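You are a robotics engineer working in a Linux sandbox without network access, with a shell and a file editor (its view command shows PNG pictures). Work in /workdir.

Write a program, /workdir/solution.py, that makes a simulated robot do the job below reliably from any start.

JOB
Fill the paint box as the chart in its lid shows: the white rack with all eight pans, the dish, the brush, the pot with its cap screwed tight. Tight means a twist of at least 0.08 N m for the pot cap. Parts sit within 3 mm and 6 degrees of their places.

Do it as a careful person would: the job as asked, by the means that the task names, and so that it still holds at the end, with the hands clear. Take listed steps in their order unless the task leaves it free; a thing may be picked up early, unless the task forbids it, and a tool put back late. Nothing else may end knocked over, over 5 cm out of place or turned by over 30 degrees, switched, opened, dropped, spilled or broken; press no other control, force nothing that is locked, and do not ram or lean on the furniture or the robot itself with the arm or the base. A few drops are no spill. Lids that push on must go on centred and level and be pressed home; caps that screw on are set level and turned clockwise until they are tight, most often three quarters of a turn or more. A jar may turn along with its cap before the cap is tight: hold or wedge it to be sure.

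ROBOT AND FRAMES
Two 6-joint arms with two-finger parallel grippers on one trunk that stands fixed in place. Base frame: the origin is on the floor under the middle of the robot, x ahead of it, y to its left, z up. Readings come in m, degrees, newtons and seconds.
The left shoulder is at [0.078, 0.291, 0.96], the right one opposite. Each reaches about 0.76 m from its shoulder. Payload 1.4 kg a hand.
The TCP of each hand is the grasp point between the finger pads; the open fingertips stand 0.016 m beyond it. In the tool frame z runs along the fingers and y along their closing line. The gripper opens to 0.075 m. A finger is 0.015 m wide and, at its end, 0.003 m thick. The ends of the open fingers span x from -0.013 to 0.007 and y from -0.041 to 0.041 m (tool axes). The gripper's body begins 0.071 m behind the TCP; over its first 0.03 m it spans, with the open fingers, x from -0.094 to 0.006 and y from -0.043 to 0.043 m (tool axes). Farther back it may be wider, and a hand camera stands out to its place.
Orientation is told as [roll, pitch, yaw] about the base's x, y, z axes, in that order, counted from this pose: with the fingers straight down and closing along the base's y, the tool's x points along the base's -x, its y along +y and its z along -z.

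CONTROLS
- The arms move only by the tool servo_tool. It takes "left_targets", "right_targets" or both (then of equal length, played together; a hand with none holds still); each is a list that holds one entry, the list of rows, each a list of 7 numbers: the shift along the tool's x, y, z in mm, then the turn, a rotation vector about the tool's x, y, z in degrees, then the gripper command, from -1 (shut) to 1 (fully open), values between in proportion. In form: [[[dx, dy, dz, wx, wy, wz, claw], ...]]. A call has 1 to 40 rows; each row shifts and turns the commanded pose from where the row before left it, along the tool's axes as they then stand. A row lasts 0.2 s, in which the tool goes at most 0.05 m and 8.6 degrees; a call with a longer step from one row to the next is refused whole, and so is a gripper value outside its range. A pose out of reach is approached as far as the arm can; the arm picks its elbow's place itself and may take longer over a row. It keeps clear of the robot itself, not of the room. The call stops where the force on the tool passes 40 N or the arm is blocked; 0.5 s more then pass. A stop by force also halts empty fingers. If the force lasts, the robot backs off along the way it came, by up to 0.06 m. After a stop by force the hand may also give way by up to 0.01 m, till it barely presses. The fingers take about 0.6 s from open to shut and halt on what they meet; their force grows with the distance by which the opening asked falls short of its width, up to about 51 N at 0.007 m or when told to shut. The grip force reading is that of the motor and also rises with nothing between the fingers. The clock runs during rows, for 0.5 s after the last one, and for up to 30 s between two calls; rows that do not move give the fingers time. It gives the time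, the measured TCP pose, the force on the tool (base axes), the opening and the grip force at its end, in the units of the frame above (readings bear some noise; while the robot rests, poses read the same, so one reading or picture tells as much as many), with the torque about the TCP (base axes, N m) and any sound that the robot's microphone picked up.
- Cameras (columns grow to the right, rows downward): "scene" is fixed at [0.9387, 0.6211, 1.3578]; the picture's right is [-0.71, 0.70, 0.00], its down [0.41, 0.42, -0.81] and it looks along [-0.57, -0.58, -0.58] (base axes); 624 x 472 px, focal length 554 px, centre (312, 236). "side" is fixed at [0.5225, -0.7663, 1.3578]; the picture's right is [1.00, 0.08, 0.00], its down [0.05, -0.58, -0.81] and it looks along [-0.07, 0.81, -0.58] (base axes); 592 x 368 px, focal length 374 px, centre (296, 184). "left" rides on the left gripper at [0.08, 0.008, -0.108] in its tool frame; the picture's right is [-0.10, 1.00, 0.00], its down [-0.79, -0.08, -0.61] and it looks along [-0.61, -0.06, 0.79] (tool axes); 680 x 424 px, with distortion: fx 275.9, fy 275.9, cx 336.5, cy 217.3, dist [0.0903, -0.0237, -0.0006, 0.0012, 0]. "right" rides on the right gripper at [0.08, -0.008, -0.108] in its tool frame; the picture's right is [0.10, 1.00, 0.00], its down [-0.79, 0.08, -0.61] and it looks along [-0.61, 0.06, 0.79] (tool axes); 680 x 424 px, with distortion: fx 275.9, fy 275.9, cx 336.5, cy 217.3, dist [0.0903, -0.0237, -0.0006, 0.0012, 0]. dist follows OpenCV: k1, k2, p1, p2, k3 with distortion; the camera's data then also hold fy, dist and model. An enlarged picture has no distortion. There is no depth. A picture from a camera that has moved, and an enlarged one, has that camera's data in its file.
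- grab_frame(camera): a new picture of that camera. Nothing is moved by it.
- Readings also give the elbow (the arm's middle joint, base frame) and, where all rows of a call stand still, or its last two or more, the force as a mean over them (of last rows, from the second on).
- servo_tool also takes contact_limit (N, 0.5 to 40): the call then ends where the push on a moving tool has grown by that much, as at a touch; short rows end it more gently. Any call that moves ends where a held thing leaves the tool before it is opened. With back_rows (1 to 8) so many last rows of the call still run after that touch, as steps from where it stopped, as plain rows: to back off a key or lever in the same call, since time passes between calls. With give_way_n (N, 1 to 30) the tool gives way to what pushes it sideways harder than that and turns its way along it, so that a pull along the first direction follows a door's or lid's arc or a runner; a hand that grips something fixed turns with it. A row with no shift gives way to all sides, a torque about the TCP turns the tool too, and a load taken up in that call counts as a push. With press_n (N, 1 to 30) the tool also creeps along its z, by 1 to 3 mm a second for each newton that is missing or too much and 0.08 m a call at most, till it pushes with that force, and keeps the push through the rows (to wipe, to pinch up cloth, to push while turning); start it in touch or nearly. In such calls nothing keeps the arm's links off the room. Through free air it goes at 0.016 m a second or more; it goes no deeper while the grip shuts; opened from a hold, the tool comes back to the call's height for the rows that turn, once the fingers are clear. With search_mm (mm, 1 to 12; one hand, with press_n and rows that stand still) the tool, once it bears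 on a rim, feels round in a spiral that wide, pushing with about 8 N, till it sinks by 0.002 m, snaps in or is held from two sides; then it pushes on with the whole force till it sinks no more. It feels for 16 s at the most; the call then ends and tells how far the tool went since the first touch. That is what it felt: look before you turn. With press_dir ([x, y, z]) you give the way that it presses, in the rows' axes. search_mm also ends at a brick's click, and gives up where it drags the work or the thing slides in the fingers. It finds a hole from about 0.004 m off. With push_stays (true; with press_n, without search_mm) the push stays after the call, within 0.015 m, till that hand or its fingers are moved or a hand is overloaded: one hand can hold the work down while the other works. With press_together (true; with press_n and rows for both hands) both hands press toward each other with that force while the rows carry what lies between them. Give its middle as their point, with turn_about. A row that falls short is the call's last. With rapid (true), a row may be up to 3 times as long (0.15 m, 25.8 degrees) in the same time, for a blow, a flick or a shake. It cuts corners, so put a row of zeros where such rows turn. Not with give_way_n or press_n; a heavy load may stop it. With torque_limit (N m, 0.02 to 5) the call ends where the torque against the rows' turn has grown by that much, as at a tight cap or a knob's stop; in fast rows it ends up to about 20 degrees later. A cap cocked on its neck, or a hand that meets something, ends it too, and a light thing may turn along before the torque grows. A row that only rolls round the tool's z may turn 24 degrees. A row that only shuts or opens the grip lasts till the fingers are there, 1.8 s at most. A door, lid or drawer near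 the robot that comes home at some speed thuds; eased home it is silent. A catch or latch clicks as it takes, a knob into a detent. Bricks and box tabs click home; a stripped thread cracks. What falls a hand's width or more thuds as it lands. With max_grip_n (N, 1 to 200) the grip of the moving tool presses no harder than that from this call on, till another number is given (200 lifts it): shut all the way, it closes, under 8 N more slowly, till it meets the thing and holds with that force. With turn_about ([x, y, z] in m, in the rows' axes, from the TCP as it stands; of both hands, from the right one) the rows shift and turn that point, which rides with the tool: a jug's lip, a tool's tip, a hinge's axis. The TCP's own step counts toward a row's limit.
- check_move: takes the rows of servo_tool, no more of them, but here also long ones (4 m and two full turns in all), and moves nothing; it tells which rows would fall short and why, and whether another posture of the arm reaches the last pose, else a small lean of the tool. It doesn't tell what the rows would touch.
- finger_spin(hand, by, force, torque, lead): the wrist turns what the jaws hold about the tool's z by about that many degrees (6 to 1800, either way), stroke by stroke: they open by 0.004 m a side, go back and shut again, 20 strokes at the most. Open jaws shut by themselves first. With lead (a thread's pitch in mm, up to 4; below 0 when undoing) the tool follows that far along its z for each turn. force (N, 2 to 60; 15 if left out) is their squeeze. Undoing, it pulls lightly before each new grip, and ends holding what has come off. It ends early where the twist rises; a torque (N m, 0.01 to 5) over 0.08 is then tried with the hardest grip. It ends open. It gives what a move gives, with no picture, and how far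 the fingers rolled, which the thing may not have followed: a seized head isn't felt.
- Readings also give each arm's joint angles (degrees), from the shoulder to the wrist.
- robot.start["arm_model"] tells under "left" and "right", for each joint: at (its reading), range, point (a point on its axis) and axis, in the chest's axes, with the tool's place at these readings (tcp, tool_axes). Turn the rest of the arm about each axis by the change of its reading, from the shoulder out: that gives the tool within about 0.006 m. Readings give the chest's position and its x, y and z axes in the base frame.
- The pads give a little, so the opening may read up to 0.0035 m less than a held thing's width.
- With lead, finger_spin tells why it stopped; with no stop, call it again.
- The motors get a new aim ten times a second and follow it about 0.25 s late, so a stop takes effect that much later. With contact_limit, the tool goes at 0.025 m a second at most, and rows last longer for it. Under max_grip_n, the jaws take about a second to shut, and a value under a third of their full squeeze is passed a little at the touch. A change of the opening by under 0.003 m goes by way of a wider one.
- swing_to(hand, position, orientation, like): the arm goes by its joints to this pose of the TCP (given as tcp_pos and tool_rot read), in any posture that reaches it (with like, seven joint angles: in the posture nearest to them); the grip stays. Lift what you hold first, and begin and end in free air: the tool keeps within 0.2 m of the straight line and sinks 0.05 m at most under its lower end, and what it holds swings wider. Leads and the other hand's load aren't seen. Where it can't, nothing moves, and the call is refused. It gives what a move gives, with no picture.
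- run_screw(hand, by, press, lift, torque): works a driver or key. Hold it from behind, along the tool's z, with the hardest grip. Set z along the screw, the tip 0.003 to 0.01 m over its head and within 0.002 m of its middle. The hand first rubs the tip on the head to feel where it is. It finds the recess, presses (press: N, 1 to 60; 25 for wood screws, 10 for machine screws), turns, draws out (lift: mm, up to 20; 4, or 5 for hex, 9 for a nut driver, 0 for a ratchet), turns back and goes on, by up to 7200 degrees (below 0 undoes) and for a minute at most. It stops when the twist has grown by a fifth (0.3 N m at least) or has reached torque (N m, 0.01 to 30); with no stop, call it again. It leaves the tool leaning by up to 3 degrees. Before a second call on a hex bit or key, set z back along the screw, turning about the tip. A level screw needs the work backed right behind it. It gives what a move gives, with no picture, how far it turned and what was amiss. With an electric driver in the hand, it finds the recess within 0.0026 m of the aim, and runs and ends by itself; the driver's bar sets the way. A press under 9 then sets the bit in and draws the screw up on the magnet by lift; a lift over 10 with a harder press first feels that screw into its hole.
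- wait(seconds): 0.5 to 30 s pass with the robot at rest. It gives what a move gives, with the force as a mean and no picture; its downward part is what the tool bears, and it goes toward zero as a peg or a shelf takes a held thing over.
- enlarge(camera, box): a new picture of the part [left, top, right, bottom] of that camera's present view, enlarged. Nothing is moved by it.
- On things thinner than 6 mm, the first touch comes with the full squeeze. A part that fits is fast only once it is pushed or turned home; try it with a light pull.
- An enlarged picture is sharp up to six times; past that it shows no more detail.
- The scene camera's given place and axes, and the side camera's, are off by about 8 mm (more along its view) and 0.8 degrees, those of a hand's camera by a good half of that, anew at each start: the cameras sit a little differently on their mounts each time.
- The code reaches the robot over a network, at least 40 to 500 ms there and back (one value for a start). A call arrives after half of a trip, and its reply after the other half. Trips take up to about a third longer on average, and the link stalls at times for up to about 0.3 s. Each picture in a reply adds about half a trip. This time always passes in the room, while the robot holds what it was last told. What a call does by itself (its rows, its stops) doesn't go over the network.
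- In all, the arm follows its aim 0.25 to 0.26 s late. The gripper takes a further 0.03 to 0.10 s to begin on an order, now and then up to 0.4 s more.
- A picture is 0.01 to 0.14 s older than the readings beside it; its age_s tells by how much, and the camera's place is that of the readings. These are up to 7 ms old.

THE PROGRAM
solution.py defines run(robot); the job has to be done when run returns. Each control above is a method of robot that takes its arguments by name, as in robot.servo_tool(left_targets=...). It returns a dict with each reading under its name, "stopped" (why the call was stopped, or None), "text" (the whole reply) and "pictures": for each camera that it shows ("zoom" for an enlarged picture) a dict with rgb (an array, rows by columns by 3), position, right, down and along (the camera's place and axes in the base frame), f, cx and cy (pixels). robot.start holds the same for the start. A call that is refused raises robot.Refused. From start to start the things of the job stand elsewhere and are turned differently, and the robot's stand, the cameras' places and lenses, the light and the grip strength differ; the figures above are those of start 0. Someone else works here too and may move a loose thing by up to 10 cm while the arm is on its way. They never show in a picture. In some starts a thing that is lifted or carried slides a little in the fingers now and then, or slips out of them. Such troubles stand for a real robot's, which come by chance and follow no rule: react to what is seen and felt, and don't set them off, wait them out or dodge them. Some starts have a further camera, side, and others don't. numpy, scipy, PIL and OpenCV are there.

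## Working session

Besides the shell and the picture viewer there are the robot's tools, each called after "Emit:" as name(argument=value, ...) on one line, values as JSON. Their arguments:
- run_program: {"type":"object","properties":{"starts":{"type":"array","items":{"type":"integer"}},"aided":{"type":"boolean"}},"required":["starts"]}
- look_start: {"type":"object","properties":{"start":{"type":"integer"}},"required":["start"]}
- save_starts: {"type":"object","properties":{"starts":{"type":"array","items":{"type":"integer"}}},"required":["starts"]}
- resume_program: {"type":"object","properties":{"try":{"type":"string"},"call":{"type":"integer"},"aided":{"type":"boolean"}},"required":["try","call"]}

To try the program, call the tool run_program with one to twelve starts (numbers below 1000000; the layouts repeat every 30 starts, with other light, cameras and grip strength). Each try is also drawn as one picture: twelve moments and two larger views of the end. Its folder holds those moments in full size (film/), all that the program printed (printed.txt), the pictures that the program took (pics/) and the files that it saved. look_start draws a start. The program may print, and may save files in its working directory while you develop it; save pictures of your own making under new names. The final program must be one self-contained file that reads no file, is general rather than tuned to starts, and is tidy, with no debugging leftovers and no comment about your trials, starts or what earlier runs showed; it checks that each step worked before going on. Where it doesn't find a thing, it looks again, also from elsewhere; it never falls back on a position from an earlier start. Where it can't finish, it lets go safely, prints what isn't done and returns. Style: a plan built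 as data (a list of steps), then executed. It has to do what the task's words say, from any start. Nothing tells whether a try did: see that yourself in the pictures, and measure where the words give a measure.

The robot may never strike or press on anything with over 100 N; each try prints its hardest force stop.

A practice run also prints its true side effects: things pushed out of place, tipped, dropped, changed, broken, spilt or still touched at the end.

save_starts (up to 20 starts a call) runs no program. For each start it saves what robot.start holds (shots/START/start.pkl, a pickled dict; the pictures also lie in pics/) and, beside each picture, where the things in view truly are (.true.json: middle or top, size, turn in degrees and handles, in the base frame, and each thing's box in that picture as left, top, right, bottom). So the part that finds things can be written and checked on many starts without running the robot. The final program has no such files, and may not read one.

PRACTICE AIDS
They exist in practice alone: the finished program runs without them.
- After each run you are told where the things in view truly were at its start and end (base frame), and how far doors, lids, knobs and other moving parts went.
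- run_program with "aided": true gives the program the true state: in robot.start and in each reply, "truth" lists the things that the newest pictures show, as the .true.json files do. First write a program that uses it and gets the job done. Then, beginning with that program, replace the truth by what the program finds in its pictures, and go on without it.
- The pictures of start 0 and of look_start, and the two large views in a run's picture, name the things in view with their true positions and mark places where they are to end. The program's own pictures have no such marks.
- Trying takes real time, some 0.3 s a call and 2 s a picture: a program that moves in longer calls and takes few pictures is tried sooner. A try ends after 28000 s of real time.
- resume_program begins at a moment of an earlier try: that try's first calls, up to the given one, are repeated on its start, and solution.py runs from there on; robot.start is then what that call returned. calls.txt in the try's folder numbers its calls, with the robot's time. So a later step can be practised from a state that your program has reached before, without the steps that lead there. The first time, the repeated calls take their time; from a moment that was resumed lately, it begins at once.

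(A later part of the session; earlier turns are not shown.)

```bash
cd /workdir && cat src/f_arm.py src/g_world.py
```

```text
# ---------------------------------------------------------------- moving an arm with soft joints

# How far each joint trails its aim: after a long move, more for each N m of burden, and when nudged forward or back.
TRAIL, BURDENED_TRAIL = np.array([[0.34, 0.12, 0.08, 0.56, 0.6, 0.4], [0, 0.15, 0.15, 0, 0, 0]]) * DEG
BREAKAWAY = np.array([[0.26, 0.75, 0.32, 0.39, 0.49, 0.1], [0.25, 1.03, 0.45, 0.39, 0.5, 0.1]]) * DEG
# The robot keeps its last aim until the new one differs enough; a twitch of the last joint sees to that.
TWITCH = np.array([0, 0, 0, 0, 0, 0.65]) * DEG
TOOL_DOUBT, TOOL_JITTER = spread(1.1, 1.1, 0.28, 0.28), spread(0.15, 0.15, 0.04, 0.04)
NUDGE_SCATTER, NUDGE_REACH = np.array([0.2, 0.12, 0.13, 0.13, 0.11, 0.1]) * DEG, 2.5 * DEG
STIFFNESS = np.array([80, 80, 80, 10, 10, 10])
FULL_WIDTH = 0.075


def reported_pose(reply, hand):
    R = Rotation.from_euler("xyz", reply[f"{hand}_tool_rot"], degrees=True).as_matrix()
    return pose(R @ DOWN, reply[f"{hand}_tcp_pos"])


class Arm:
    """One arm. Postures are joint readings; poses are where the tool truly is, as the filter has it."""

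    def __init__(self, robot, kalman, hand):
        self.robot, self.hand = robot, hand
        pivot, L = shift(*shoulder(hand)), lever(-shoulder(hand))
        doubt = np.diag(np.r_[np.array([8, 2.5, 4]) * MM, np.array([0.3, 0.5, 0.15]) * DEG] ** 2)
        self.base = Frame(kalman, pivot @ pose(Ry(-DEG)) @ inverse(pivot), L @ doubt @ L.T)
        self.linkage = Linkage(kalman, hand, self.base)
        self.tool = Frame(kalman, np.eye(4), TOOL_DOUBT, self.linkage)
        self.aim = reported_pose(robot.start, hand)
        self.mount = inverse(self.aim) @ camera_pose(robot.start["pictures"][hand])
        self.camera = Frame(kalman, self.mount, spread(3, 5, 0.4, 0.4), self.tool)
        self.opening, self.width, self.breakaway = FULL_WIDTH, robot.start[f"{hand}_width"], BREAKAWAY.copy()
        self.linkage.read(joints(hand, self.aim))
        self.load = 0.0

    @property
    def q(self):
        return self.linkage.q

    def read(self, T):
        """Takes in a pose as the motors report it; the farther the arm went, the less its last error holds."""
        q = joints(self.hand, T)
        if q is not None:
            travel = np.abs(q - self.q).max()
            keep = np.exp(-travel / (30 * DEG))
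            self.tool.local = nudge(np.eye(4), keep * offset(self.tool.local, np.eye(4)))
            self.tool.fade(keep)
            self.tool.loosen((1 - keep ** 2) * TOOL_DOUBT + min(1, travel / (0.2 * DEG)) * TOOL_JITTER)
            swing = np.kron(np.eye(2), T[:3, :3].T) @ jacobian(self.hand, q, T[:3, 3])[:, 0] * min(abs(q - self.q)[0] / 2, 0.8 * PLAY)
            self.tool.loosen(np.outer(swing, swing))
            self.linkage.read(q)

    def posture(self, T):
        """The readings at which the tool, coming from where it is, truly is at a pose; or None."""
        q = joints(self.hand, inverse(self.base.local) @ T @ inverse(self.tool.local))
        if q is None:
            return None
        q = q - self.linkage.errors(q)
        if abs(q[0] - self.q[0]) > 0.05 * DEG:
            q[0] += self.linkage.play + PLAY * np.sign(q[0] - self.q[0])
        return q

    def pose_at(self, q):
        return self.base.local @ forward(self.hand, q + self.linkage.errors(q)) @ self.tool.local

    def body(self, q, width):
        points = body_points(self.hand, q + self.linkage.errors(q), width)
        return np.c_[apply(self.base.local, points[:, :3]), points[:, 3]]

    def rows_to(self, target):
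        """The rows that aim the joints at a posture, higher by what the load makes them sag."""
        claw, rows = float(np.clip(2 * self.opening / FULL_WIDTH - 1, -1, 1)), []
        q = target + jacobian(self.hand, target, forward(self.hand, target)[:3, 3])[2] * self.load / STIFFNESS
        start, way = self.aim, offset(forward(self.hand, q), self.aim)
        count = int(max(np.linalg.norm(way[:3]) / 0.048, np.linalg.norm(way[3:]) / (8.3 * DEG))) + 1
        for k in range(1, count + 1):
            step = inverse(self.aim) @ nudge(start, way * k / count)
            move, twist = (step[:3, 3] / MM).round(1), (turn_vector(step[:3, :3]) / DEG).round(2)
            self.aim = self.aim @ pose(turn(twist * DEG), move * MM)
            rows.append([*move.tolist(), *twist.tolist(), claw])
        return rows

    def send(self, aims, **options):
        """Aims the joints at each posture in turn, and gives the robot's last reply."""
        rows = [row for target in aims for row in self.rows_to(target)]
        for first in range(0, len(rows), 40):
            reply = self.robot.servo_tool(**{f"{self.hand}_targets": [rows[first:first + 40]]}, **options)
            self.width = reply[f"{self.hand}_width"]
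            self.read(reported_pose(reply, self.hand))
            short = [key for key in reply if "out of reach" in key]
            if reply["stopped"] or short:
                self.renew_aim(reply)
                raise Trouble(f"the {self.hand} arm was stopped: {reply['stopped'] or short[0]}")
        return reply

    def renew_aim(self, reply):
        """After a stop the robot's aim is not known; a swing to where the tool stands sets it."""
        self.aim = reported_pose(reply, self.hand)
        with contextlib.suppress(self.robot.Refused):
            reply = self.robot.swing_to(hand=self.hand, position=reply[f"{self.hand}_tcp_pos"], orientation=reply[f"{self.hand}_tool_rot"])
            self.read(reported_pose(reply, self.hand))

    def trail(self, q):
        return TRAIL + BURDENED_TRAIL * np.abs(burden(self.hand, q))

    def follow(self, postures, pace=3.5 * DEG, **options):
        """Goes through postures, aiming ahead by what the joints trail, and comes to rest without strain."""
        aims, last = [], self.q
        for q in postures:
            lead = self.trail(q) * np.tanh((q - last) / (0.3 * DEG))
            count = int(max(np.abs(q - last).max() / pace, np.abs(offset(forward(self.hand, q), forward(self.hand, last))[3:]).sum() / (1.7 * pace))) + 1
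            aims += [last + (q - last) * k / count + lead for k in range(1, count + 1)]
            last = q
        return self.send([*aims, aims[-1] + TWITCH, aims[-1] - TWITCH, last + TWITCH, last], **options)

    def glide(self, T, pace=1.0 * DEG):
        """Goes to a pose nearby, about straight."""
        start = self.tool.pose
        way = offset(T, start)
        count = int(np.linalg.norm(way[:3]) / 0.03) + 1
        postures = [self.posture(nudge(start, way * k / count)) for k in range(1, count + 1)]
        if min(map(room, postures)) < 0:
            raise Trouble(f"the {self.hand} arm cannot reach there")
        self.follow(postures, pace)

    def drag(self, T):
        """Pulls something over the table, aiming beyond the pose by what friction holds back."""
        beyond = np.zeros(6)
        for _ in range(3):
            self.glide(nudge(T, beyond), 0.7 * DEG)
            beyond += np.clip(offset(T, self.tool.pose) / UNITS * [1, 1, 0, 0, 0, 1], -12, 12) * UNITS
        self.send([self.q + TWITCH, self.q])

    def error(self, T, point):
        """The twist, at a point given in the tool's frame, that would bring the tool to a pose."""
        return offset(T @ shift(*point), self.tool.pose @ shift(*point))

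    def settle(self, T, point, tolerance):
        """Nudges as few joints as will do until the tool is at a pose, within a tolerance in mm and degrees."""
        tolerance, misses = np.array(tolerance) * UNITS, []
        for _ in range(8):
            error = self.error(T, point) / tolerance
            misses.append(np.abs(error).max())
            if misses[-1] < 1 or len(misses) > 3 and min(misses[-3:]) > max(2.5, 0.8 * misses[-4]):
                break
            J = jacobian(self.hand, self.q, apply(forward(self.hand, self.q), np.array(point))) / tolerance[:, None]
            J, error, options = np.vstack([J, np.eye(6) / NUDGE_REACH]), np.pad(error, (0, 6)), []
            for moved in list(itertools.product((False, True), repeat=6))[1:]:
                change = np.linalg.lstsq(J * moved, error, rcond=1e-9)[0] * moved
                options.append((((J @ change - error) ** 2).sum() + 0.5 * ((J * NUDGE_SCATTER * moved) ** 2).sum(), tuple(change)))
            change = np.array(min(options)[1])
            change *= min(1, 1.5 * NUDGE_REACH / np.abs(change).max())
            if room(self.q + change) < -0.5:
                break
            self.nudge_joints(change)

    def nudge_joints(self, change):
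        """Breaks the joints loose for a small change, and learns how much that takes."""
        start, sign = self.q, np.sign(change)
        if sign[0]:
            change[0] += self.linkage.play + PLAY * sign[0]
        side, joint = (sign < 0).astype(int), np.arange(6)
        peak = start + change + sign * self.breakaway[side, joint]
        self.send([peak + TWITCH, peak - TWITCH, peak + TWITCH, start + change - TWITCH, start + change])
        self.breakaway[side, joint] += 0.5 * sign * np.clip(start + change - self.q, -0.3 * DEG, 0.3 * DEG)
        self.breakaway = np.clip(self.breakaway, BREAKAWAY - 0.3 * DEG, BREAKAWAY + 0.5 * DEG)

    def strain(self, force, point):
        """How far beyond the joints to aim for the tool to push with a force at a point."""
        J = jacobian(self.hand, self.q, apply(forward(self.hand, self.q), np.array(point)))
        return J[:3].T @ force / STIFFNESS

    def press(self, newtons, point):
        """Pushes straight down on what the tool touches, and lets off again."""
        strain = self.strain(-newtons * UP, point)
        strain += self.trail(self.q) * np.tanh(strain / (0.5 * DEG))
        ramp = np.linspace(0, 1, int(np.abs(strain).max() / (2 * DEG)) + 3)[1:]
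        start = self.q
        self.send([start + strain * share for share in (*ramp, 1, 1)])
        pressed = self.q
        self.send([pressed + (start + strain - pressed) * (1 - share) for share in ramp])

    def grip(self, opening, **options):
        self.opening = opening
        self.send([self.q] * 3, **options)
# ---------------------------------------------------------------- keeping track of the parts

SHAPES = {"box": box_shape(), "rack": rack_shape(), "dish": dish_shape(), "stand": stand_shape(), "brush": brush_shape(),
          "pot": pot_shape(), **{paint: Shape(pan_solids(paint), 1.2) for paint in PAINTS}, "cap": cap_shape()}
LID = lid_shape()
OPEN_FINGERS = Shape([solid for side in (-1, 1) for solid in placed(shift(y=side * FULL_WIDTH / 2), finger_solids(side)[:3])], 1.5)
UNKNOWN = spread(300, 0.3, 0.2, 60)
# How far a part may have gone unseen: on the table, off its seat, and between the pads.
MOVED, UNSEATED, SLID = spread(7, 0.1, 0.1, 8), spread(3, 3, 6, 6), np.diag(np.array([4, 1, 4, 2.5, 11, 2.5]) * UNITS) ** 2
GOOD_FIT = 0.33


class Part(Frame):
    def __init__(self, kalman, name):
        super().__init__(kalman, np.eye(4), UNKNOWN)
        self.name, self.shape, self.look, self.handling = name, SHAPES[name], LOOKS[name], HANDLING.get(name)
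        self.found, self.ever_found = False, False
        self.skin, self.small = self.shape.skin(0.008), self.shape.radius < 0.035
        self.grasps, self.seat = grasps(self.handling) if self.handling else [], None

    @property
    def home(self):
        return self.parent if isinstance(self.parent, Part) else None

    @property
    def held(self):
        return self.parent is not None and self.home is None

    @property
    def known(self):
        return self.found and (self.home is None or self.home.known)

    def rides_on(self, frame):
        return self.parent is frame or self.home is not None and self.home.rides_on(frame)

    def correct(self, twist):
        if self.name == "cap":
            axis = self.local[:3, 2]
            twist = np.r_[twist[:3], twist[3:] - axis * (axis @ twist[3:])]
        super().correct(twist)

    def score(self, fit):
        """How well a fit speaks for this part; the box is known from less of it."""
        return fit.quality * fit.colours * min(1, fit.shown + (0.4 if self.name == "box" else 0.2))

    def rest(self):
        """Takes the part to lie flat on the table below where it is."""
        self.reset(on_table(*apply(self.pose, self.shape.middle)[:2], yaw_of(self.pose)), spread(2, 0.3, 0.2, 3))

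    def corners(self, margin=0.0):
        low, high = self.shape.low - margin, self.shape.high + margin
        return apply(self.pose, np.array(list(itertools.product(*zip(low, high)))))

    def items(self, T=None):
        """Its shapes, where it is or in another pose."""
        return [(shape, self.pose if T is None else T) for shape in [self.shape] + [LID] * (self.name == "box")]

    def outline(self, T):
        """Points with margins that take up its room on the table in a pose."""
        points = np.vstack([apply(T, self.skin)] + [apply(T, shape.points[::3]) for shape, _ in self.items()[1:]])
        points[:, 2] = np.maximum(points[:, 2], TABLE + 0.012)
        return np.pad(points, ((0, 0), (0, 1)), constant_values=0.01)


class TableMap:
    """Where the table is, and where something lies on it that is no known part."""

    def __init__(self):
        self.covered = np.full(TABLE_CELLS.shape[:2], np.nan)
        self.known, self.near_known = np.zeros((2, *self.covered.shape), np.uint8)
        self.resting_places = np.zeros((0, 2), np.int32)

    def note(self, view, items):
        """Takes in a view. The table is sure to be there only between things that have been seen lying on it."""
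        free = cv2.erode(view.beside(items), np.ones((7, 7)))
        strange = view.from_above(~wooden(cv2.GaussianBlur(view.rgb, (0, 0), 0.8)) * free) > 0.6
        strange = cv2.blur(strange.astype(np.float32), (9, 9)) > 0.06
        blend = np.where(np.isnan(self.covered), strange, 0.65 * self.covered + 0.35 * strange)
        self.covered = np.where(view.from_above(free) > 0.9, blend, self.covered)

    def bears(self, part):
        """Takes in that a part lies on the table, which explains whatever has been seen there."""
        footprint = np.c_[self.cells(part.corners())][:, ::-1].astype(np.int32)
        self.resting_places = cv2.convexHull(np.vstack([self.resting_places, footprint]))[:, 0]
        self.known = cv2.fillConvexPoly(self.known, self.resting_places, 1)
        self.near_known = cv2.dilate(self.known, np.ones((41, 41)))
        around = cv2.convexHull(np.c_[self.cells(part.corners(0.016))][:, ::-1].astype(np.int32))
        self.covered[cv2.fillConvexPoly(np.zeros_like(self.known), around, 1) > 0] = np.nan

    @staticmethod
    def cells(points):
        cells = ((points[:, :2] - TABLE_CELLS[0, 0, :2]) / CELL).round().astype(int)
        return tuple(np.clip(cells, 0, np.array(TABLE_CELLS.shape[:2]) - 1).T)

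    def grazed_by(self, points):
        """Whether low points pass over clutter, or over ground that is not well known."""
        cells = self.cells(points[points[:, 2] < TABLE + 0.052])
        return (self.covered[cells] > 0.4).any() or not self.near_known[cells].all()

    def is_bare(self, points, sure):
        """Whether there is free table under the low ones of some points; surely, or as good as surely."""
        cells = self.cells(points[points[:, 2] < TABLE + 0.03])
        return (self.known if sure else self.near_known)[cells].all() and not (self.covered[cells] > 0.5).any()


class World:
    """The arms, the cameras and the parts, and the ways to look at them."""

    def __init__(self, robot):
        self.robot, self.kalman, self.table = robot, Filter(), TableMap()
        self.arms = {hand: Arm(robot, self.kalman, hand) for hand in SIDE}
        self.cameras = {name: self.arms[name].camera if name in SIDE else Frame(self.kalman, camera_pose(picture), spread(7, 7, 0.7, 0.7))
                        for name, picture in robot.start["pictures"].items()}
        self.exposures = {name: [] for name in self.cameras}
        self.parts = {name: Part(self.kalman, name) for name in SHAPES}
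        self.swatches, self.ignored = np.zeros((len(WELLS), len(PAINTS))), []

    def riders(self, part):
        return [other for other in self.parts.values() if other.rides_on(part)]

    def held_by(self, arm):
        return next((part for part in self.parts.values() if part.parent is arm.tool), None)

    def items(self, *without):
        return [item for part in self.parts.values() if part.known and part not in without for item in part.items()]

    def obstacles(self, *without):
        """The shapes to keep clear of; a lost part is taken to be where it was last."""
        return [item for part in self.parts.values() if part.ever_found and part not in (*without, *self.ignored) for item in part.items()]

    @contextlib.contextmanager
    def ignoring(self, parts):
        self.ignored = [each for part in parts for each in (part, *self.riders(part))]
        try:
            yield
        finally:
            self.ignored = []

    def hands(self):
        return [item for arm in self.arms.values() for item in hand_items(arm.tool.pose, arm.width)]

    def view(self, name, points=None):
        """A new picture, enlarged on the points if there are any."""
        full = self.robot.start["pictures"][name]
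        size, box = np.array(full["rgb"].shape[1::-1]), None
        if points is not None:
            local = apply(inverse(self.cameras[name].pose), points)
            pixels = full["f"] * local[:, :2] / np.maximum(local[:, 2:], 0.01) + [full["cx"], full["cy"]]
            low, high = np.clip(pixels.min(0) - 12, 0, size), np.clip(pixels.max(0) + 12, 0, size)
            half = size / 2 * max(((high - low) / size).max(), 0.3 if name in SIDE else 0.17)
            if half[0] < 0.4 * size[0]:
                middle = np.clip((low + high) / 2, half, size - half)
                box = [int(round(v)) for v in (*(middle - half), *(middle + half))]
        reply = self.robot.enlarge(camera=name, box=box) if box else self.robot.grab_frame(camera=name)
        picture = reply["pictures"]["zoom" if box else name]
        if name in SIDE:
            self.arms[name].read(camera_pose(picture) @ inverse(self.arms[name].mount))
        return View(picture, name, self.cameras[name], self.exposures[name])

    def relation(self, view, frame):
        """How a frame's pose before the camera depends on the filter's errors, and its doubt."""
        view.T = view.camera.pose
        H = frame.slope(frame.pose[:3, 3]) - view.camera.slope(frame.pose[:3, 3])
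        return H, H @ self.kalman.cov @ H.T + spread(0.2, 0.2, 0.15, 0.15)

    def accept(self, fit, H):
        if fit.quality > GOOD_FIT:
            self.kalman.update(H, fit.information, fit.pull, fit.floor)
        return fit.quality > GOOD_FIT

    def calibrate(self, arm):
        """Finds how the camera sits on the hand from the open fingers."""
        corners = np.array(list(itertools.product((-0.03, 0.015), (-0.052, 0.052), (-0.012, 0.028))))
        view = self.view(arm.hand, apply(arm.tool.pose, corners))
        H, doubt = self.relation(view, arm.tool)
        return self.accept(measure(view, OPEN_FINGERS, arm.tool.pose, doubt, [(PALM, arm.tool.pose)]), H)

    def figure(self, part, T):
        """The shape that a part in a pose is fitted by, and the other things in the picture. Its pans help to fit the rack."""
        riders = self.riders(part)
        pans = [rider for rider in riders if part.name == "rack" and rider.seat is not None]
        carried = [(rider.shape, T @ inverse(part.pose) @ rider.pose) for rider in riders if rider.found and rider not in pans]
        return (rack_shape(tuple((pan.name, pan.seat[1, 3]) for pan in pans)) if pans else part.shape,
                self.items(part, *riders) + part.items(T)[1:] + carried + self.hands())

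    def observe(self, view, part, slack=None):
        """Measures a part where it is expected or, if it may have slid, within the slack. Gives the fit."""
        H, doubt = self.relation(view, part)
        shape, others = self.figure(part, part.pose)
        fit = measure(view, shape, part.pose, doubt, others)
        if slack is not None and fit.shown > 0.2 and fit.quality < 0.85:
            doubt = doubt + H[:, part.slot] @ slack @ H[:, part.slot].T
            wide = measure(view, shape, part.pose, doubt, others)
            if wide.quality > max(fit.quality + 0.06, part.look.sure - 0.1) and deviations(offset(wide.pose, part.pose), doubt) < 5:
                part.loosen(slack)
                fit = wide
        if fit.pose is not None and part.held and part.small:
            ray = np.r_[fit.pose[:3, 3] - view.eye, 0, 0, 0]
            fit = fit._replace(floor=fit.floor + 0.1 ** 2 * np.outer(ray, ray))
        self.accept(fit, H)
        return fit

    def trial(self, view, part, T, slack):
        """Fits a part where it might be. Gives the score, the fit and the pose tried."""
        H = view.camera.slope(T[:3, 3])
        deviation = np.sqrt(np.diag(H @ self.kalman.cov @ H.T))
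        shape, others = self.figure(part, T)
        fit = measure(view, shape, T, slack + spread(0, 0.5 + deviation[2] / MM, 0.3 + deviation[3:5].max() / DEG, 0), others)
        return part.score(fit), fit, T

    def detect(self, view, part, least=0.0):
        """Looks for a part, with what is in it, anywhere on the table in a view; a doubtful find is enlarged."""
        view.T, least, riders = view.camera.pose, max(least, part.look.sure), self.riders(part)
        slack = spread(0.1 * part.shape.radius / MM + 4, 0, 0, 6)
        places = spot(view, {each.look.colour for each in [part, *riders]}, part.look.patch, part.look.yaws * DEG,
                      self.items(part, *riders) + self.hands())
        places = [T @ variant for T in places for variant in (spins(2) if riders else part.look.variants)
                  if view.looks_down_on(T[:3, 3]) and (not part.found or np.linalg.norm(T[:3, 3] - part.pose[:3, 3]) < 0.15)]
        score, fit, T = max((self.trial(view, part, T, slack) for T in places), key=lambda entry: entry[0], default=(0, None, None))
        if part.shape.radius < 0.13 and part.handling and not part.found and 0.6 * least < score <= least:
            view = self.view(view.name, apply(T, 1.5 * part.skin))
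            score, fit, T = self.trial(view, part, T, slack)
        if score > least:
            part.reset(T, UNKNOWN)
            part.found, part.ever_found, part.seat = self.accept(fit, self.relation(view, part)[0]), True, None

    def track(self, view, part):
        """Follows up a part that lies on the table. A long one can seem to fit where it no longer is."""
        part.loosen(spread(0.5, 0, 0, 0.5))
        view.T = view.camera.pose
        if not view.looks_down_on(part.pose[:3, 3]):
            return
        fit = self.observe(view, part, MOVED)
        if fit.quality > part.look.sure and part.handling:
            self.table.bears(part)
        if fit.quality < GOOD_FIT and fit.shown > (0.7 if part.small else 0.45):
            part.found = False
        elif not part.small and part.handling and fit.shown > 0.3 and fit.quality < 0.55:
            self.detect(view, part, part.score(fit) + 0.08)

    def note_chart(self, view):
        """Adds how much each swatch in the lid looks like each paint, against the paper under it."""
        view.T, box = view.camera.pose, self.parts["box"]
        pixels = view.project(apply(box.pose, np.array([SWATCHES, CHART_PAPER])))
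        shown = view.trace([(LID, box.pose), *self.hands()], pixels.reshape(-1, 2))[1].reshape(2, -1) == 0
        swatch, paper = view.sample(pixels, 1)
        paints = (np.array([COLOURS[paint] for paint in PAINTS]) - 1.7 * SHEEN) / COLOURS["white"]
        distance = np.linalg.norm((swatch / np.maximum(paper, 1))[:, None] - 1.1 * paints, axis=2)
        self.swatches += np.exp(-0.5 * (distance / 0.18) ** 2) * (shown & view.inside(pixels)).all(0)[:, None]

    def chart(self):
        """The paints in the order of the wells, or None while the chart has not been seen well."""
        wells, paints = linear_sum_assignment(self.swatches, maximize=True)
        return [PAINTS[k] for k in paints] if self.swatches[wells, paints].min() > 0.3 else None
```

```bash
cd /workdir && cat src/h_planner.py
```

```text
# ---------------------------------------------------------------- choosing grasps and ways

# A way to stand at a part: what it costs, the turn of the part that is used, the way in and out, the points
# of the arm, and how far the hand can turn clockwise from there.
Stance = namedtuple("Stance", "cost turn away body sweep", defaults=(0,))
# A way to move a part with one grasp, to its seat or else to a spot on the table, and the room that it needs.
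Move = namedtuple("Move", "cost part arm grasp grip hold pick place spot needs")
HOVER = 0.035
HUBS = [(0.34, 0.25, 0.95, 0, 10), (0.42, 0.12, 0.9, -25, 25)]


def stance(world, arm, T, width, obstacles):
    """How the arm stands with the tool at a pose, with a free way out from there; None if it cannot."""
    q = arm.posture(T)
    if room(q) < 0.8:
        return None
    body = arm.body(q, width)
    clear = clearance(body, obstacles)
    if clear < 0.35:
        return None
    lean, outward = np.arccos(np.clip(-T[2, 2], -1, 1)), T[:3, 3] - shoulder(arm.hand)
    cost = ((lean / (30 * DEG)) ** 2 + 0.6 / clear ** 2 + 12 / room(q) + 0.3 * (q[5] / (90 * DEG)) ** 2
            + 2 * np.hypot(*outward[:2]) + 1.5 * world.table.grazed_by(body))
    for extra, away in enumerate((UP, -T[:3, 2])):
        above = [arm.posture(shift(*away * HOVER * share) @ T) for share in (0.3, 1)]
        if min(map(room, above)) > min(room(q) - 0.3, 1.5) and all(
                clearance(arm.body(a, width), obstacles) > min(0.8 * clear, 0.8) for a in above):
            return Stance(cost + extra, None, away, body)
    return None


def with_sweeps(ring):
    """From the stances all round a cap, those from which the hand can go on clockwise."""
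    for k, first in enumerate(ring):
        run = list(itertools.takewhile(lambda each: each and each.cost < first.cost + 1.5, [ring[k - n] for n in range(9)])) if first else []
        if len(run) > 2:
            yield first._replace(cost=np.mean([first.cost, np.mean([each.cost for each in run])]) + 10 / len(run),
                                 sweep=(len(run) - 1) * 2 * np.pi / len(ring))


def stances(world, part, T, turns, gap, keys=None, screwed=False):
    """The best stance at a part in a pose for each arm and grasp, with a share of the grip's gap open."""
    riders, found = world.riders(part), {}
    obstacles = world.obstacles(part, *riders) + part.items(T)[1:] + [(rider.shape, T @ inverse(part.pose) @ rider.pose) for rider in riders]
    if keys is None:
        keys = itertools.product(world.arms.values(), range(len(part.grasps)))
    for arm, index in keys:
        grip, hold = part.grasps[index]
        width = (grip.width + 1 + 2 * gap * grip.gap) * MM
        options = [(stance(world, arm, T @ turn @ hold, width, obstacles), turn) for turn in turns]
        options = [option and option._replace(cost=option.cost + grip.cost / 2, turn=turn) for option, turn in options]
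        options = list(with_sweeps(options) if screwed else filter(None, options))
        if options:
            found[arm, index] = min(options, key=lambda option: option.cost)
    return found


def best_move(part, picks, places, spot=None):
    """The cheapest move with a grasp that suits both ends, or None."""
    costs = {key: picks[key].cost + (1.5 if spot is None else 1) * places[key].cost for key in picks if key in places}
    if not costs:
        return None
    key = min(costs, key=costs.get)
    needs = np.vstack([picks[key].body, places[key].body] + ([] if spot is None else [part.outline(spot)]))
    return Move(costs[key], part, *key, *part.grasps[key[1]], picks[key], places[key], spot, needs)


def cheapest(options, count):
    return dict(sorted(options.items(), key=lambda item: item[1].cost)[:count])


def free_spots(world, part, near, keep_clear=None):
    """Poses on the bare table where a part may be put down, at handy distance and near a point first."""
    places = [np.array(place) for place in itertools.product(np.arange(0.3, 0.62, 0.015), np.arange(-0.42, 0.43, 0.03))]
    obstacles, chance = world.obstacles(part, *world.riders(part)), np.random.default_rng(0)

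    def free(T):
        outline = part.outline(T)
        return (world.table.is_bare(outline, True) and clearance(outline, obstacles) > 1
                and (keep_clear is None or clearance(keep_clear, part.items(T), False) > 2))

    for place in sorted(places, key=lambda p: np.hypot(2 * (p[0] - 0.42), p[1] - near[1])):
        yield from itertools.islice(filter(free, (on_table(*place, yaw * DEG) for yaw in chance.permutation(range(-90, 90, 15)))), 2)


def box_slides(world, box):
    """Poses that the box can be dragged to, the nearest first. Its lid hides what is behind it, so it only comes forward."""
    obstacles, back = world.obstacles(box, *world.riders(box)), np.array([[0.105, -0.125, 0], [0.105, 0.125, 0]])
    least = min(1, 0.8 * clearance(box.outline(box.pose), obstacles))
    twists = [np.array([x, y, 0, 0, 0, yaw]) * UNITS for x, y, yaw in itertools.product(range(-60, 0, 15), range(-75, 76, 15), range(-20, 21, 10))]
    for twist in sorted(twists, key=slide_length):
        outlines = [box.outline(nudge(box.pose, twist * share)) for share in (1, 0.67, 0.33)]
        if (apply(inverse(box.pose) @ nudge(box.pose, twist), back)[:, 0].max() < 0.095 and world.table.is_bare(outlines[0], False)
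                and all(clearance(outline, obstacles) > least for outline in outlines)):
            yield nudge(box.pose, twist)


def slide_length(twist):
    return np.linalg.norm(twist * [1, 1, 0, 0, 0, 0.14])


def move_to_spot(world, part, picks, spots, sequel, patience=15):
    """The move to one of the first few spots that is cheapest together with its sequel, or None.

    The sequel, if there is one, gives the move that is to follow at a spot, or None where that cannot be made.
    """
    picks, moves = cheapest(picks, 5), []
    for T in itertools.islice(spots, 250):
        move = best_move(part, picks, stances(world, part, T, part.handling.turns, 0.6, picks), T)
        if move and sequel is None:
            moves.append(move)
        elif move and (after := sequel(T)):
            moves.append(move._replace(cost=move.cost + after.cost, needs=np.vstack([move.needs, after.needs])))
        if len(moves) > patience:
            break
    return min(moves, key=lambda move: move.cost, default=None)


def picks_of(world, part, grudges):
    return grudges.added("pick", part, stances(world, part, part.pose, part.handling.turns, 1))


def places_of(world, part, step, grudges, keys=None):
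    turns = [way @ turn for way in step.ways for turn in part.handling.turns]
    goal = world.parts[step.home].pose @ step.seat
    return grudges.added("place", part, stances(world, part, goal, turns, step.screwed * 0.7, keys, step.screwed))


def move_towards_seat(world, part, step, grudges):
    """The best first move: straight to the seat, or to a spot where the part can be taken anew; or None."""
    picks, places = picks_of(world, part, grudges), places_of(world, part, step, grudges)
    if not picks or not places:
        return None
    moves, places = [best_move(part, picks, places)], cheapest(places, 5)
    least = min(option.cost for option in picks.values()) + 1.5 * min(option.cost for option in places.values())
    if moves[0] is None or moves[0].cost > least + 5:
        near = (part.pose[:3, 3] + 2 * (world.parts[step.home].pose @ step.seat)[:3, 3]) / 3
        moves.append(move_to_spot(world, part, picks, free_spots(world, part, near),
                                  lambda T: best_move(part, stances(world, part, T, part.handling.turns, 1, places), places)))
    return min(filter(None, moves), key=lambda move: move.cost, default=None)


def move_blocker(world, part, step, grudges):
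    """A move that takes another loose part out of the way, or None."""
    loose = [other for other in world.parts.values() if other.found and other.parent is None
             and other.handling and other.name not in ("box", "rack", part.name, step.home)]
    with world.ignoring(loose):
        wanted = move_towards_seat(world, part, step, grudges)
    for other in sorted(loose, key=lambda other: clearance(wanted.needs, other.items(), False)) if wanted else []:
        if clearance(wanted.needs, other.items(), False) < 1.2:
            spots = free_spots(world, other, other.pose[:3, 3], wanted.needs)
            if move := move_to_spot(world, other, picks_of(world, other, grudges), spots, None, 5):
                return move
    return None


def move_box_off(world, part, grudges):
    """A drag of the box that frees a part which lies too close to it or under its lid, or None."""
    box = world.parts["box"]
    with world.ignoring([box]):
        wanted = cheapest(picks_of(world, part, grudges), 12)

    def sequel(T):
        picks = {key: pick._replace(cost=pick.cost + 1 / clear + 15 * slide_length(offset(T, box.pose)))
                 for key, pick in wanted.items() if (clear := clearance(pick.body, box.items(T), False)) > 0.8}
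        return best_move(part, picks, picks)

    return move_to_spot(world, box, picks_of(world, box, grudges), filter(sequel, box_slides(world, box)), sequel, 40)


def move_home_nearer(world, part, step, grudges):
    """A move of what the part goes into, to where the hand can get at the seat; or None."""
    home = world.parts[step.home]
    home, resting = home.home or home, (home.home or home).local
    spots = box_slides(world, home) if home.name == "box" else free_spots(world, home, home.pose[:3, 3])

    def sequel(T):
        home.local = T
        places = places_of(world, part, step, grudges)
        home.local = resting
        return best_move(part, places, places)

    return move_to_spot(world, home, picks_of(world, home, grudges), spots, sequel, 5)


def choose_move(world, part, step, grudges):
    """The next move for a step; if the part cannot be moved yet, one that makes room for it."""
    move = move_towards_seat(world, part, step, grudges) or move_blocker(world, part, step, grudges)
    if not move and not picks_of(world, part, grudges):
        move = move_box_off(world, part, grudges)
    elif not move:
        move = move_home_nearer(world, part, step, grudges)
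    if not move:
        raise Trouble(f"no way to bring the {part.name} to its place")
    return move


class Grudges:
    """The grasps that have failed, so that others are tried next."""

    def __init__(self):
        self.failures = []

    @contextlib.contextmanager
    def blaming(self, kind, move):
        try:
            yield
        except Trouble:
            self.failures.append((kind, move))
            raise

    def added(self, kind, part, options):
        def grudge(arm, index):
            return sum(2 * np.exp(-np.linalg.norm(offset(part.grasps[index][1], move.hold)[3:]) / (15 * DEG))
                       for what, move in self.failures if (what, move.part, move.arm) == (kind, part, arm))

        return {key: option._replace(cost=option.cost + grudge(*key)) for key, option in options.items()}


def station_pose(arm, x, y, z, heading, lean):
    """A pose of the left hand, or its mirror image for the right one."""
    side = SIDE[arm.hand]
    return pose(tool_axes(side * heading * DEG, lean * DEG), (x, side * y, z))


def route(world, arm, goal):
    """Postures that lead to a goal clear of everything, as low and as short as may be."""
    start, width, load = arm.q, max(arm.width, arm.opening), world.held_by(arm)
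    other = next(a for a in world.arms.values() if a is not arm)
    obstacles = world.obstacles(*([load, *world.riders(load)] if load else [])) + [(shape, other.tool.pose) for shape in (PALM, CAMERA)]
    ends = [arm.pose_at(q)[:3, 3] for q in (start, goal)]

    def points_at(q):
        if load is None:
            return arm.body(q, width)
        margins = 2 * MM + 0.04 * np.linalg.norm(load.skin, axis=1)
        return np.vstack([arm.body(q, width), np.c_[apply(arm.pose_at(q) @ load.local, load.skin), margins]])

    tight = [(clearance(points, obstacles) - 0.25, world.table.grazed_by(points)) for points in map(points_at, (start, goal))]

    def allowed(q, care):
        points, gone = points_at(q), [np.linalg.norm(arm.pose_at(q)[:3, 3] - end) for end in ends]
        if care > 0.5 and world.table.grazed_by(points) and not any(grazed and d < 0.08 for (_, grazed), d in zip(tight, gone)):
            return False
        points[:, 3] += care * min(0.02, 0.25 * min(gone))
        return clearance(points, obstacles) > min(0.5 + care / 2, *(clear + d / 0.06 for (clear, _), d in zip(tight, gone)))

    def free(a, b, care):
        shares = np.linspace(0, 1, int(np.abs(b - a).max() / (1.5 * DEG)) + 3)[1:]
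        return all(allowed(a + (b - a) * t, care) for t in np.random.default_rng(0).permutation(shares))

    def detours(q):
        T = arm.pose_at(q)
        inward = (shoulder(arm.hand) - T[:3, 3]) * [1, 1, 0]
        inward /= np.linalg.norm(inward)
        for up, back in itertools.product((0.015, 0.035, 0.07, 0.13), (0, 0.05, 0.13)):
            vias = (arm.posture(nudge(T, np.r_[up * UP + back * inward, lean * np.cross(UP, inward)])) for lean in (0, 12 * DEG))
            yield from itertools.islice((via for via in vias if room(via) > 1.5), 1)

    nodes = [start, goal, *detours(start), *detours(goal), *(arm.posture(station_pose(arm, *hub)) for hub in HUBS)]
    places = np.array([arm.pose_at(q)[:3, 3] for q in nodes])
    lengths = np.linalg.norm((places[:, None] - places) * [1, 1, 2.5], axis=2) + 0.03
    for care in (1, 0.6, 0.2):
        queue, done = [(0, 0, [0])], {k for k in range(2, len(nodes)) if not allowed(nodes[k], care)}
        while queue:
            _, length, path = heapq.heappop(queue)
            last = path[-1]
            if last not in done and (last == 0 or free(nodes[path[-2]], nodes[last], care)):
                if last == 1:
                    return [nodes[k] for k in path[1:]]
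                done.add(last)
                for k in set(range(len(nodes))) - done:
                    heapq.heappush(queue, (length + lengths[last, k] + lengths[k, 1], length + lengths[last, k], path + [k]))
    raise Trouble(f"no free way for the {arm.hand} arm")
```

```bash
cd /workdir && sed -n 1,260p src/i_job.py
```

```text
# ---------------------------------------------------------------- the job

# A step: a part, what it goes into, its pose there, how high the rim stands over that, the push that seats
# it, the ways round that it may lie, and whether it is screwed on.
Step = namedtuple("Step", "part home seat rim push ways screwed", defaults=(spins(1), False))
# Where the left hand looks from: x, y, z, heading and lean. The right hand's places mirror these.
LOOKOUTS = [(0.36, 0.18, 1.0, 0, 0), (0.36, 0.18, 1.0, 0, 28), (0.40, 0.36, 1.0, -15, 20), (0.30, 0.33, 0.98, 0, 0),
            (0.56, 0.42, 1.0, -35, 35), (0.52, 0.26, 1.02, 0, 25)]
PARKED = (0.24, 0.42, 0.97, 25, 5)
PITCH, THREAD_DEPTH = 3 * MM, 7.2 * MM
# The cap is turned with this squeeze, and holds firm when the twist rises by this much or the pads slip on it.
TURNING_SQUEEZE, TIGHT, SLIP = 15, 0.11, 0.25 * MM
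ATTEMPTS = 6


def make_plan(chart):
    """The pans go in from the rack's knob outwards, which leaves the fingers most room."""
    def pocket(name, height):
        return shift(*np.array([*POCKETS[name][:2], height]) * MM)

    wells = sorted(zip(chart, WELLS), key=lambda well: abs(well[1]))
    return [*(Step(paint, "rack", shift(0, y * MM, WELL_FLOOR), 5.6 * MM, 4) for paint, y in wells),
            Step("rack", "box", pocket("rack", 8.2), 5 * MM, 6),
            Step("dish", "box", pocket("dish", 7.8), 4 * MM, 5),
            Step("brush", "box", pocket("brush", 15.5), 10 * MM, 8, ways=spins(2)),
            Step("pot", "box", pocket("pot", 7.8), 8 * MM, 5),
            Step("cap", "pot", shift(z=27 * MM), 0, 3, screwed=True)]


def stays(T, expected):
    change = offset(T, expected)
    return np.linalg.norm(change[:3]) < 0.012 and abs(change[5]) < 12 * DEG


class Job:
    def __init__(self, robot):
        self.world, self.grudges, self.failures = World(robot), Grudges(), Counter()
        self.parts, self.arms = self.world.parts, self.world.arms
        self.move, self.box_dragged = None, np.zeros(6)

    # ---- going and looking

    def travel(self, arm, T):
        goal = arm.posture(T)
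        if room(goal) < 0:
            raise Trouble(f"the {arm.hand} arm cannot reach there")
        arm.follow(route(self.world, arm, goal))

    def station(self, arm, station):
        T = station_pose(arm, *station)
        if arm.posture(T) is None or np.abs(arm.posture(T) - arm.q).max() > 5 * DEG:
            self.travel(arm, T)

    def make_way_for(self, arm):
        self.station(next(other for other in self.arms.values() if other is not arm), PARKED)

    def rise(self, arm, away=None):
        """Backs off from the work the given or the freest way, nearer to the shoulder if the arm is too short for it."""
        T, obstacles = arm.tool.pose, self.world.obstacles(self.world.held_by(arm))
        inward = (shoulder(arm.hand) - T[:3, 3]) * [1, 1, 0]
        goals = [shift(*way * HOVER + share * inward) @ T for way in ([UP, -T[:3, 2]] if away is None else [away])
                 for share in (0, 0.01, 0.02, 0.04, 0.08)]
        goals = [goal for goal in goals if room(arm.posture(goal)) > 0.3] or goals[-1:]
        if away is None and len(goals) > 1:
            goals.sort(key=lambda goal: -min(0.5, clearance(arm.body(arm.posture(goal), arm.width), obstacles)))
        arm.glide(goals[0], 1.5 * DEG)

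    def review(self, view, parts=None):
        """Follows up the loose parts in a wide view, and looks for those that are lost."""
        parts = parts or self.parts.values()
        for part in parts:
            if part.found and part.parent is None:
                self.world.track(view, part)
        for part in parts:
            if not part.found and (self.parts["box"].found or part.name == "box"):
                self.world.detect(view, part)
        if self.parts["box"].found:
            self.world.note_chart(view)
            self.world.table.note(view, self.world.items() + self.world.hands())

    def survey(self, enough, least=0):
        """Looks from one lookout after another until enough is known."""
        for count, (lookout, arm) in enumerate(itertools.product(LOOKOUTS, self.arms.values())):
            if count >= least and enough():
                return
            with contextlib.suppress(Trouble):
                self.station(arm, lookout)
                self.review(self.world.view(arm.hand))
        for name in self.world.cameras:
            if name not in SIDE and not enough():
                self.review(self.world.view(name))

    def find(self, *parts):
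        self.survey(lambda: all(part.known for part in parts))
        for part in parts:
            if not part.known:
                raise Trouble(f"the {part.name} is not to be seen")

    def get_bearings(self):
        for arm in self.arms.values():
            self.station(arm, LOOKOUTS[0])
            self.world.calibrate(arm)
        self.survey(lambda: self.world.chart() and all(part.found for part in self.parts.values() if part.handling), 6)

    def sight(self, move, home, seat):
        """Measures the held part and what it goes into in one picture."""
        part = move.part
        view = self.world.view(move.arm.hand, np.vstack([part.corners(0.01), apply(home.pose @ seat @ inverse(part.pose), part.corners(0.022))]))
        fits = [self.world.observe(view, home, MOVED), self.world.observe(view, part, SLID)]
        if min(fit.quality for fit in fits) < GOOD_FIT:
            raise Trouble(f"the {part.name} or the {home.name} is not where it should be")

    # ---- taking and letting go

    def approach(self, move):
        """Brings the open hand over a part, and tells whether the part still lies there."""
        part, arm, expected = move.part, move.arm, move.part.pose
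        self.make_way_for(arm)
        arm.opening = (move.grip.width + 2 * move.grip.gap) * MM
        self.travel(arm, shift(*move.pick.away * HOVER) @ part.pose @ move.pick.turn @ move.hold)
        self.review(self.world.view(arm.hand))
        return part.known and stays(part.pose, expected)

    def close_in(self, move):
        for height in (0.4 * HOVER, 0):
            move.arm.glide(shift(*move.pick.away * height) @ move.part.pose @ move.pick.turn @ move.hold)
        self.look_between_fingers(move)

    def look_between_fingers(self, move):
        part = move.part
        view = self.world.view(move.arm.hand, part.corners(0.012 if part.home is None else 0.03))
        if part.home is not None:
            self.world.observe(view, part.home)
        if self.world.observe(view, part, MOVED if part.home is None else UNSEATED).quality < GOOD_FIT:
            raise Trouble(f"the {part.name} is not between the fingers")

    def clasp(self, move, turn, squeeze):
        move.arm.settle(move.part.pose @ turn @ move.hold, PAD, (1, 1, 0.8, 2, 2, 2.5))
        move.arm.grip(0, max_grip_n=squeeze)
        self.check_hold(move)

    @staticmethod
    def holds(move):
        return -4.5 < move.arm.width / MM - move.grip.width < 2.5

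    def check_hold(self, move):
        if not self.holds(move):
            raise Trouble(f"the {move.part.name} is not held")

    def take(self, move):
        part, arm = move.part, move.arm
        self.close_in(move)
        self.clasp(move, move.pick.turn, part.handling.squeeze)
        part.local, part.seat = part.local @ move.pick.turn, None
        part.attach(arm.tool)
        part.loosen(np.diag([0.5 * MM, 3 * MM, 0.4 * MM, 3 * DEG, 1 * DEG, 4 * DEG]) ** 2)
        part.expect(arm.tool, inverse(move.hold), (50, 0.5, 50, 1, 50, 1))
        if part.name != "box":
            arm.load = part.handling.weight
            self.rise(arm, move.pick.away)
            self.check_hold(move)

    def release(self, move, share):
        move.arm.load = 0.0
        move.arm.grip((move.grip.width + 2 * max(1.5, share * move.grip.gap)) * MM)

    def set_down(self, move):
        """Brings the held part to its spot on the table; the box is dragged there."""
        part, arm = move.part, move.arm

        def goal(height):
            return shift(z=height) @ move.spot @ move.place.turn @ inverse(part.local)

        if part.name == "box":
            before = part.pose
            arm.drag(goal(0))
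            self.box_dragged += offset(part.pose, before)
        else:
            self.travel(arm, shift(*move.place.away * 0.8 * HOVER) @ goal(0))
            self.check_hold(move)
            self.world.observe(self.world.view(arm.hand, part.corners(0.01)), part, SLID)
            arm.glide(goal(6 * MM))
            arm.glide(goal(-2 * MM), 0.5 * DEG)
            arm.press(2, part.local[:3, 3])
            if abs(part.pose[2, 3] - TABLE) > 6 * MM:
                raise Trouble(f"the {part.name} does not come to rest on the table")
        self.release(move, 0.6)
        part.rest()
        self.rise(arm, move.place.away)
        self.review(self.world.view(arm.hand))

    # ---- seating

    def carry(self, step, move):
        """Brings the held part over its seat, wherever that is by now, and gives the move as it then stands."""
        part, arm, home = move.part, move.arm, self.parts[step.home]
        for _ in range(3):
            expected = home.pose
            self.travel(arm, shift(*move.place.away * HOVER) @ home.pose @ step.seat @ move.place.turn @ inverse(part.local))
            self.check_hold(move)
            self.review(self.world.view(arm.hand), [home.home or home])
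            if home.known and stays(home.pose, expected):
                return move
            self.find(home)
            self.make_way_for(arm)
            places = places_of(self.world, part, step, self.grudges, [(arm, move.grasp)])
            if not places:
                break
            move = move._replace(place=places[arm, move.grasp])
        raise Trouble(f"the {home.name} has moved away")

    def insert(self, step, move):
        """Lands the held part on its seat, again and again until it is seen to be in."""
        part, arm, home, seat = move.part, move.arm, self.parts[step.home], step.seat @ move.place.turn
        x, y = part.shape.high[:2] / MM
        tolerance = np.array([0.7, 0.7, 2, *np.minimum(np.array([1.2 / y, 1 / x, 0.7 / max(x, y)]) / DEG, 2)])
        on_rim = shift(z=step.rim) @ seat, (99, 99, 0.6, 99, 99, 99)

        def goal(height, away=UP):
            return shift(*away * height) @ home.pose @ seat @ inverse(part.local)

        for attempt in range(8):
            if part.against(home, seat)[0][2] > step.rim + 3 * MM:
                if attempt:
                    arm.glide(goal(HOVER, move.place.away))
                self.sight(move, home, seat)
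                arm.settle(goal(0.9 * HOVER, move.place.away), part.local[:3, 3], tolerance * [2, 2, 4, 2, 2, 2])
            arm.glide(goal(step.rim + 4 * MM))
            self.sight(move, home, seat)
            arm.settle(goal(step.rim + 4 * MM), part.local[:3, 3], tolerance)
            arm.glide(goal(-MM), 0.5 * DEG)
            arm.press(step.push + arm.load, part.local[:3, 3])
            part.loosen(spread(0.3, 0.3, 1.5, 1.5))
            home.loosen(spread(0.7, 0, 0, 0.4))
            arm.tool.loosen(spread(0.4, 0.4, 0.2, 0.2))
            self.sight(move, home, seat)
            if step.screwed and part.surprise(home, *on_rim) < 3:
                part.expect(home, *on_rim)
            if part.surprise(home, seat, (0.5, 0.5, 0.5, *2 * tolerance[3:])) < 3:
                return part.reset(seat, spread(0.3, 0.3, 0.5, 0.6), home)
            if part.small and not step.screwed and part.surprise(home, *on_rim) < 2.5:
                part.expect(home, *on_rim)
        raise Trouble(f"the {part.name} does not go in")

    def leave(self, move, seat, share):
        self.release(move, share)
        move.part.reset(seat, spread(0.3, 0.3, 0.5, 0.6), move.part.home)
        move.part.seat = seat
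        self.rise(move.arm, move.place.away)
        self.check_seats(self.world.view(move.arm.hand), [move.part])

    def seems_seated(self, view, part, seat):
        """Whether a view shows a part on a seat; a part that is hidden gets the benefit of the doubt."""
        self.world.observe(view, part.home, MOVED if part.home.parent is None else None)
        part.reset(seat, spread(0.5, 0.5, 0.7, 0.7), part.home)
        fit = self.world.observe(view, part, UNSEATED)
        part.found = fit.shown < 0.5 or fit.quality > GOOD_FIT and fit.colours > 0.4
        return part.found and part.surprise(part.home, seat, (0.8, 0.8, 0.8, 2, 2, 2)) < 3

    def check_seats(self, view, parts):
```

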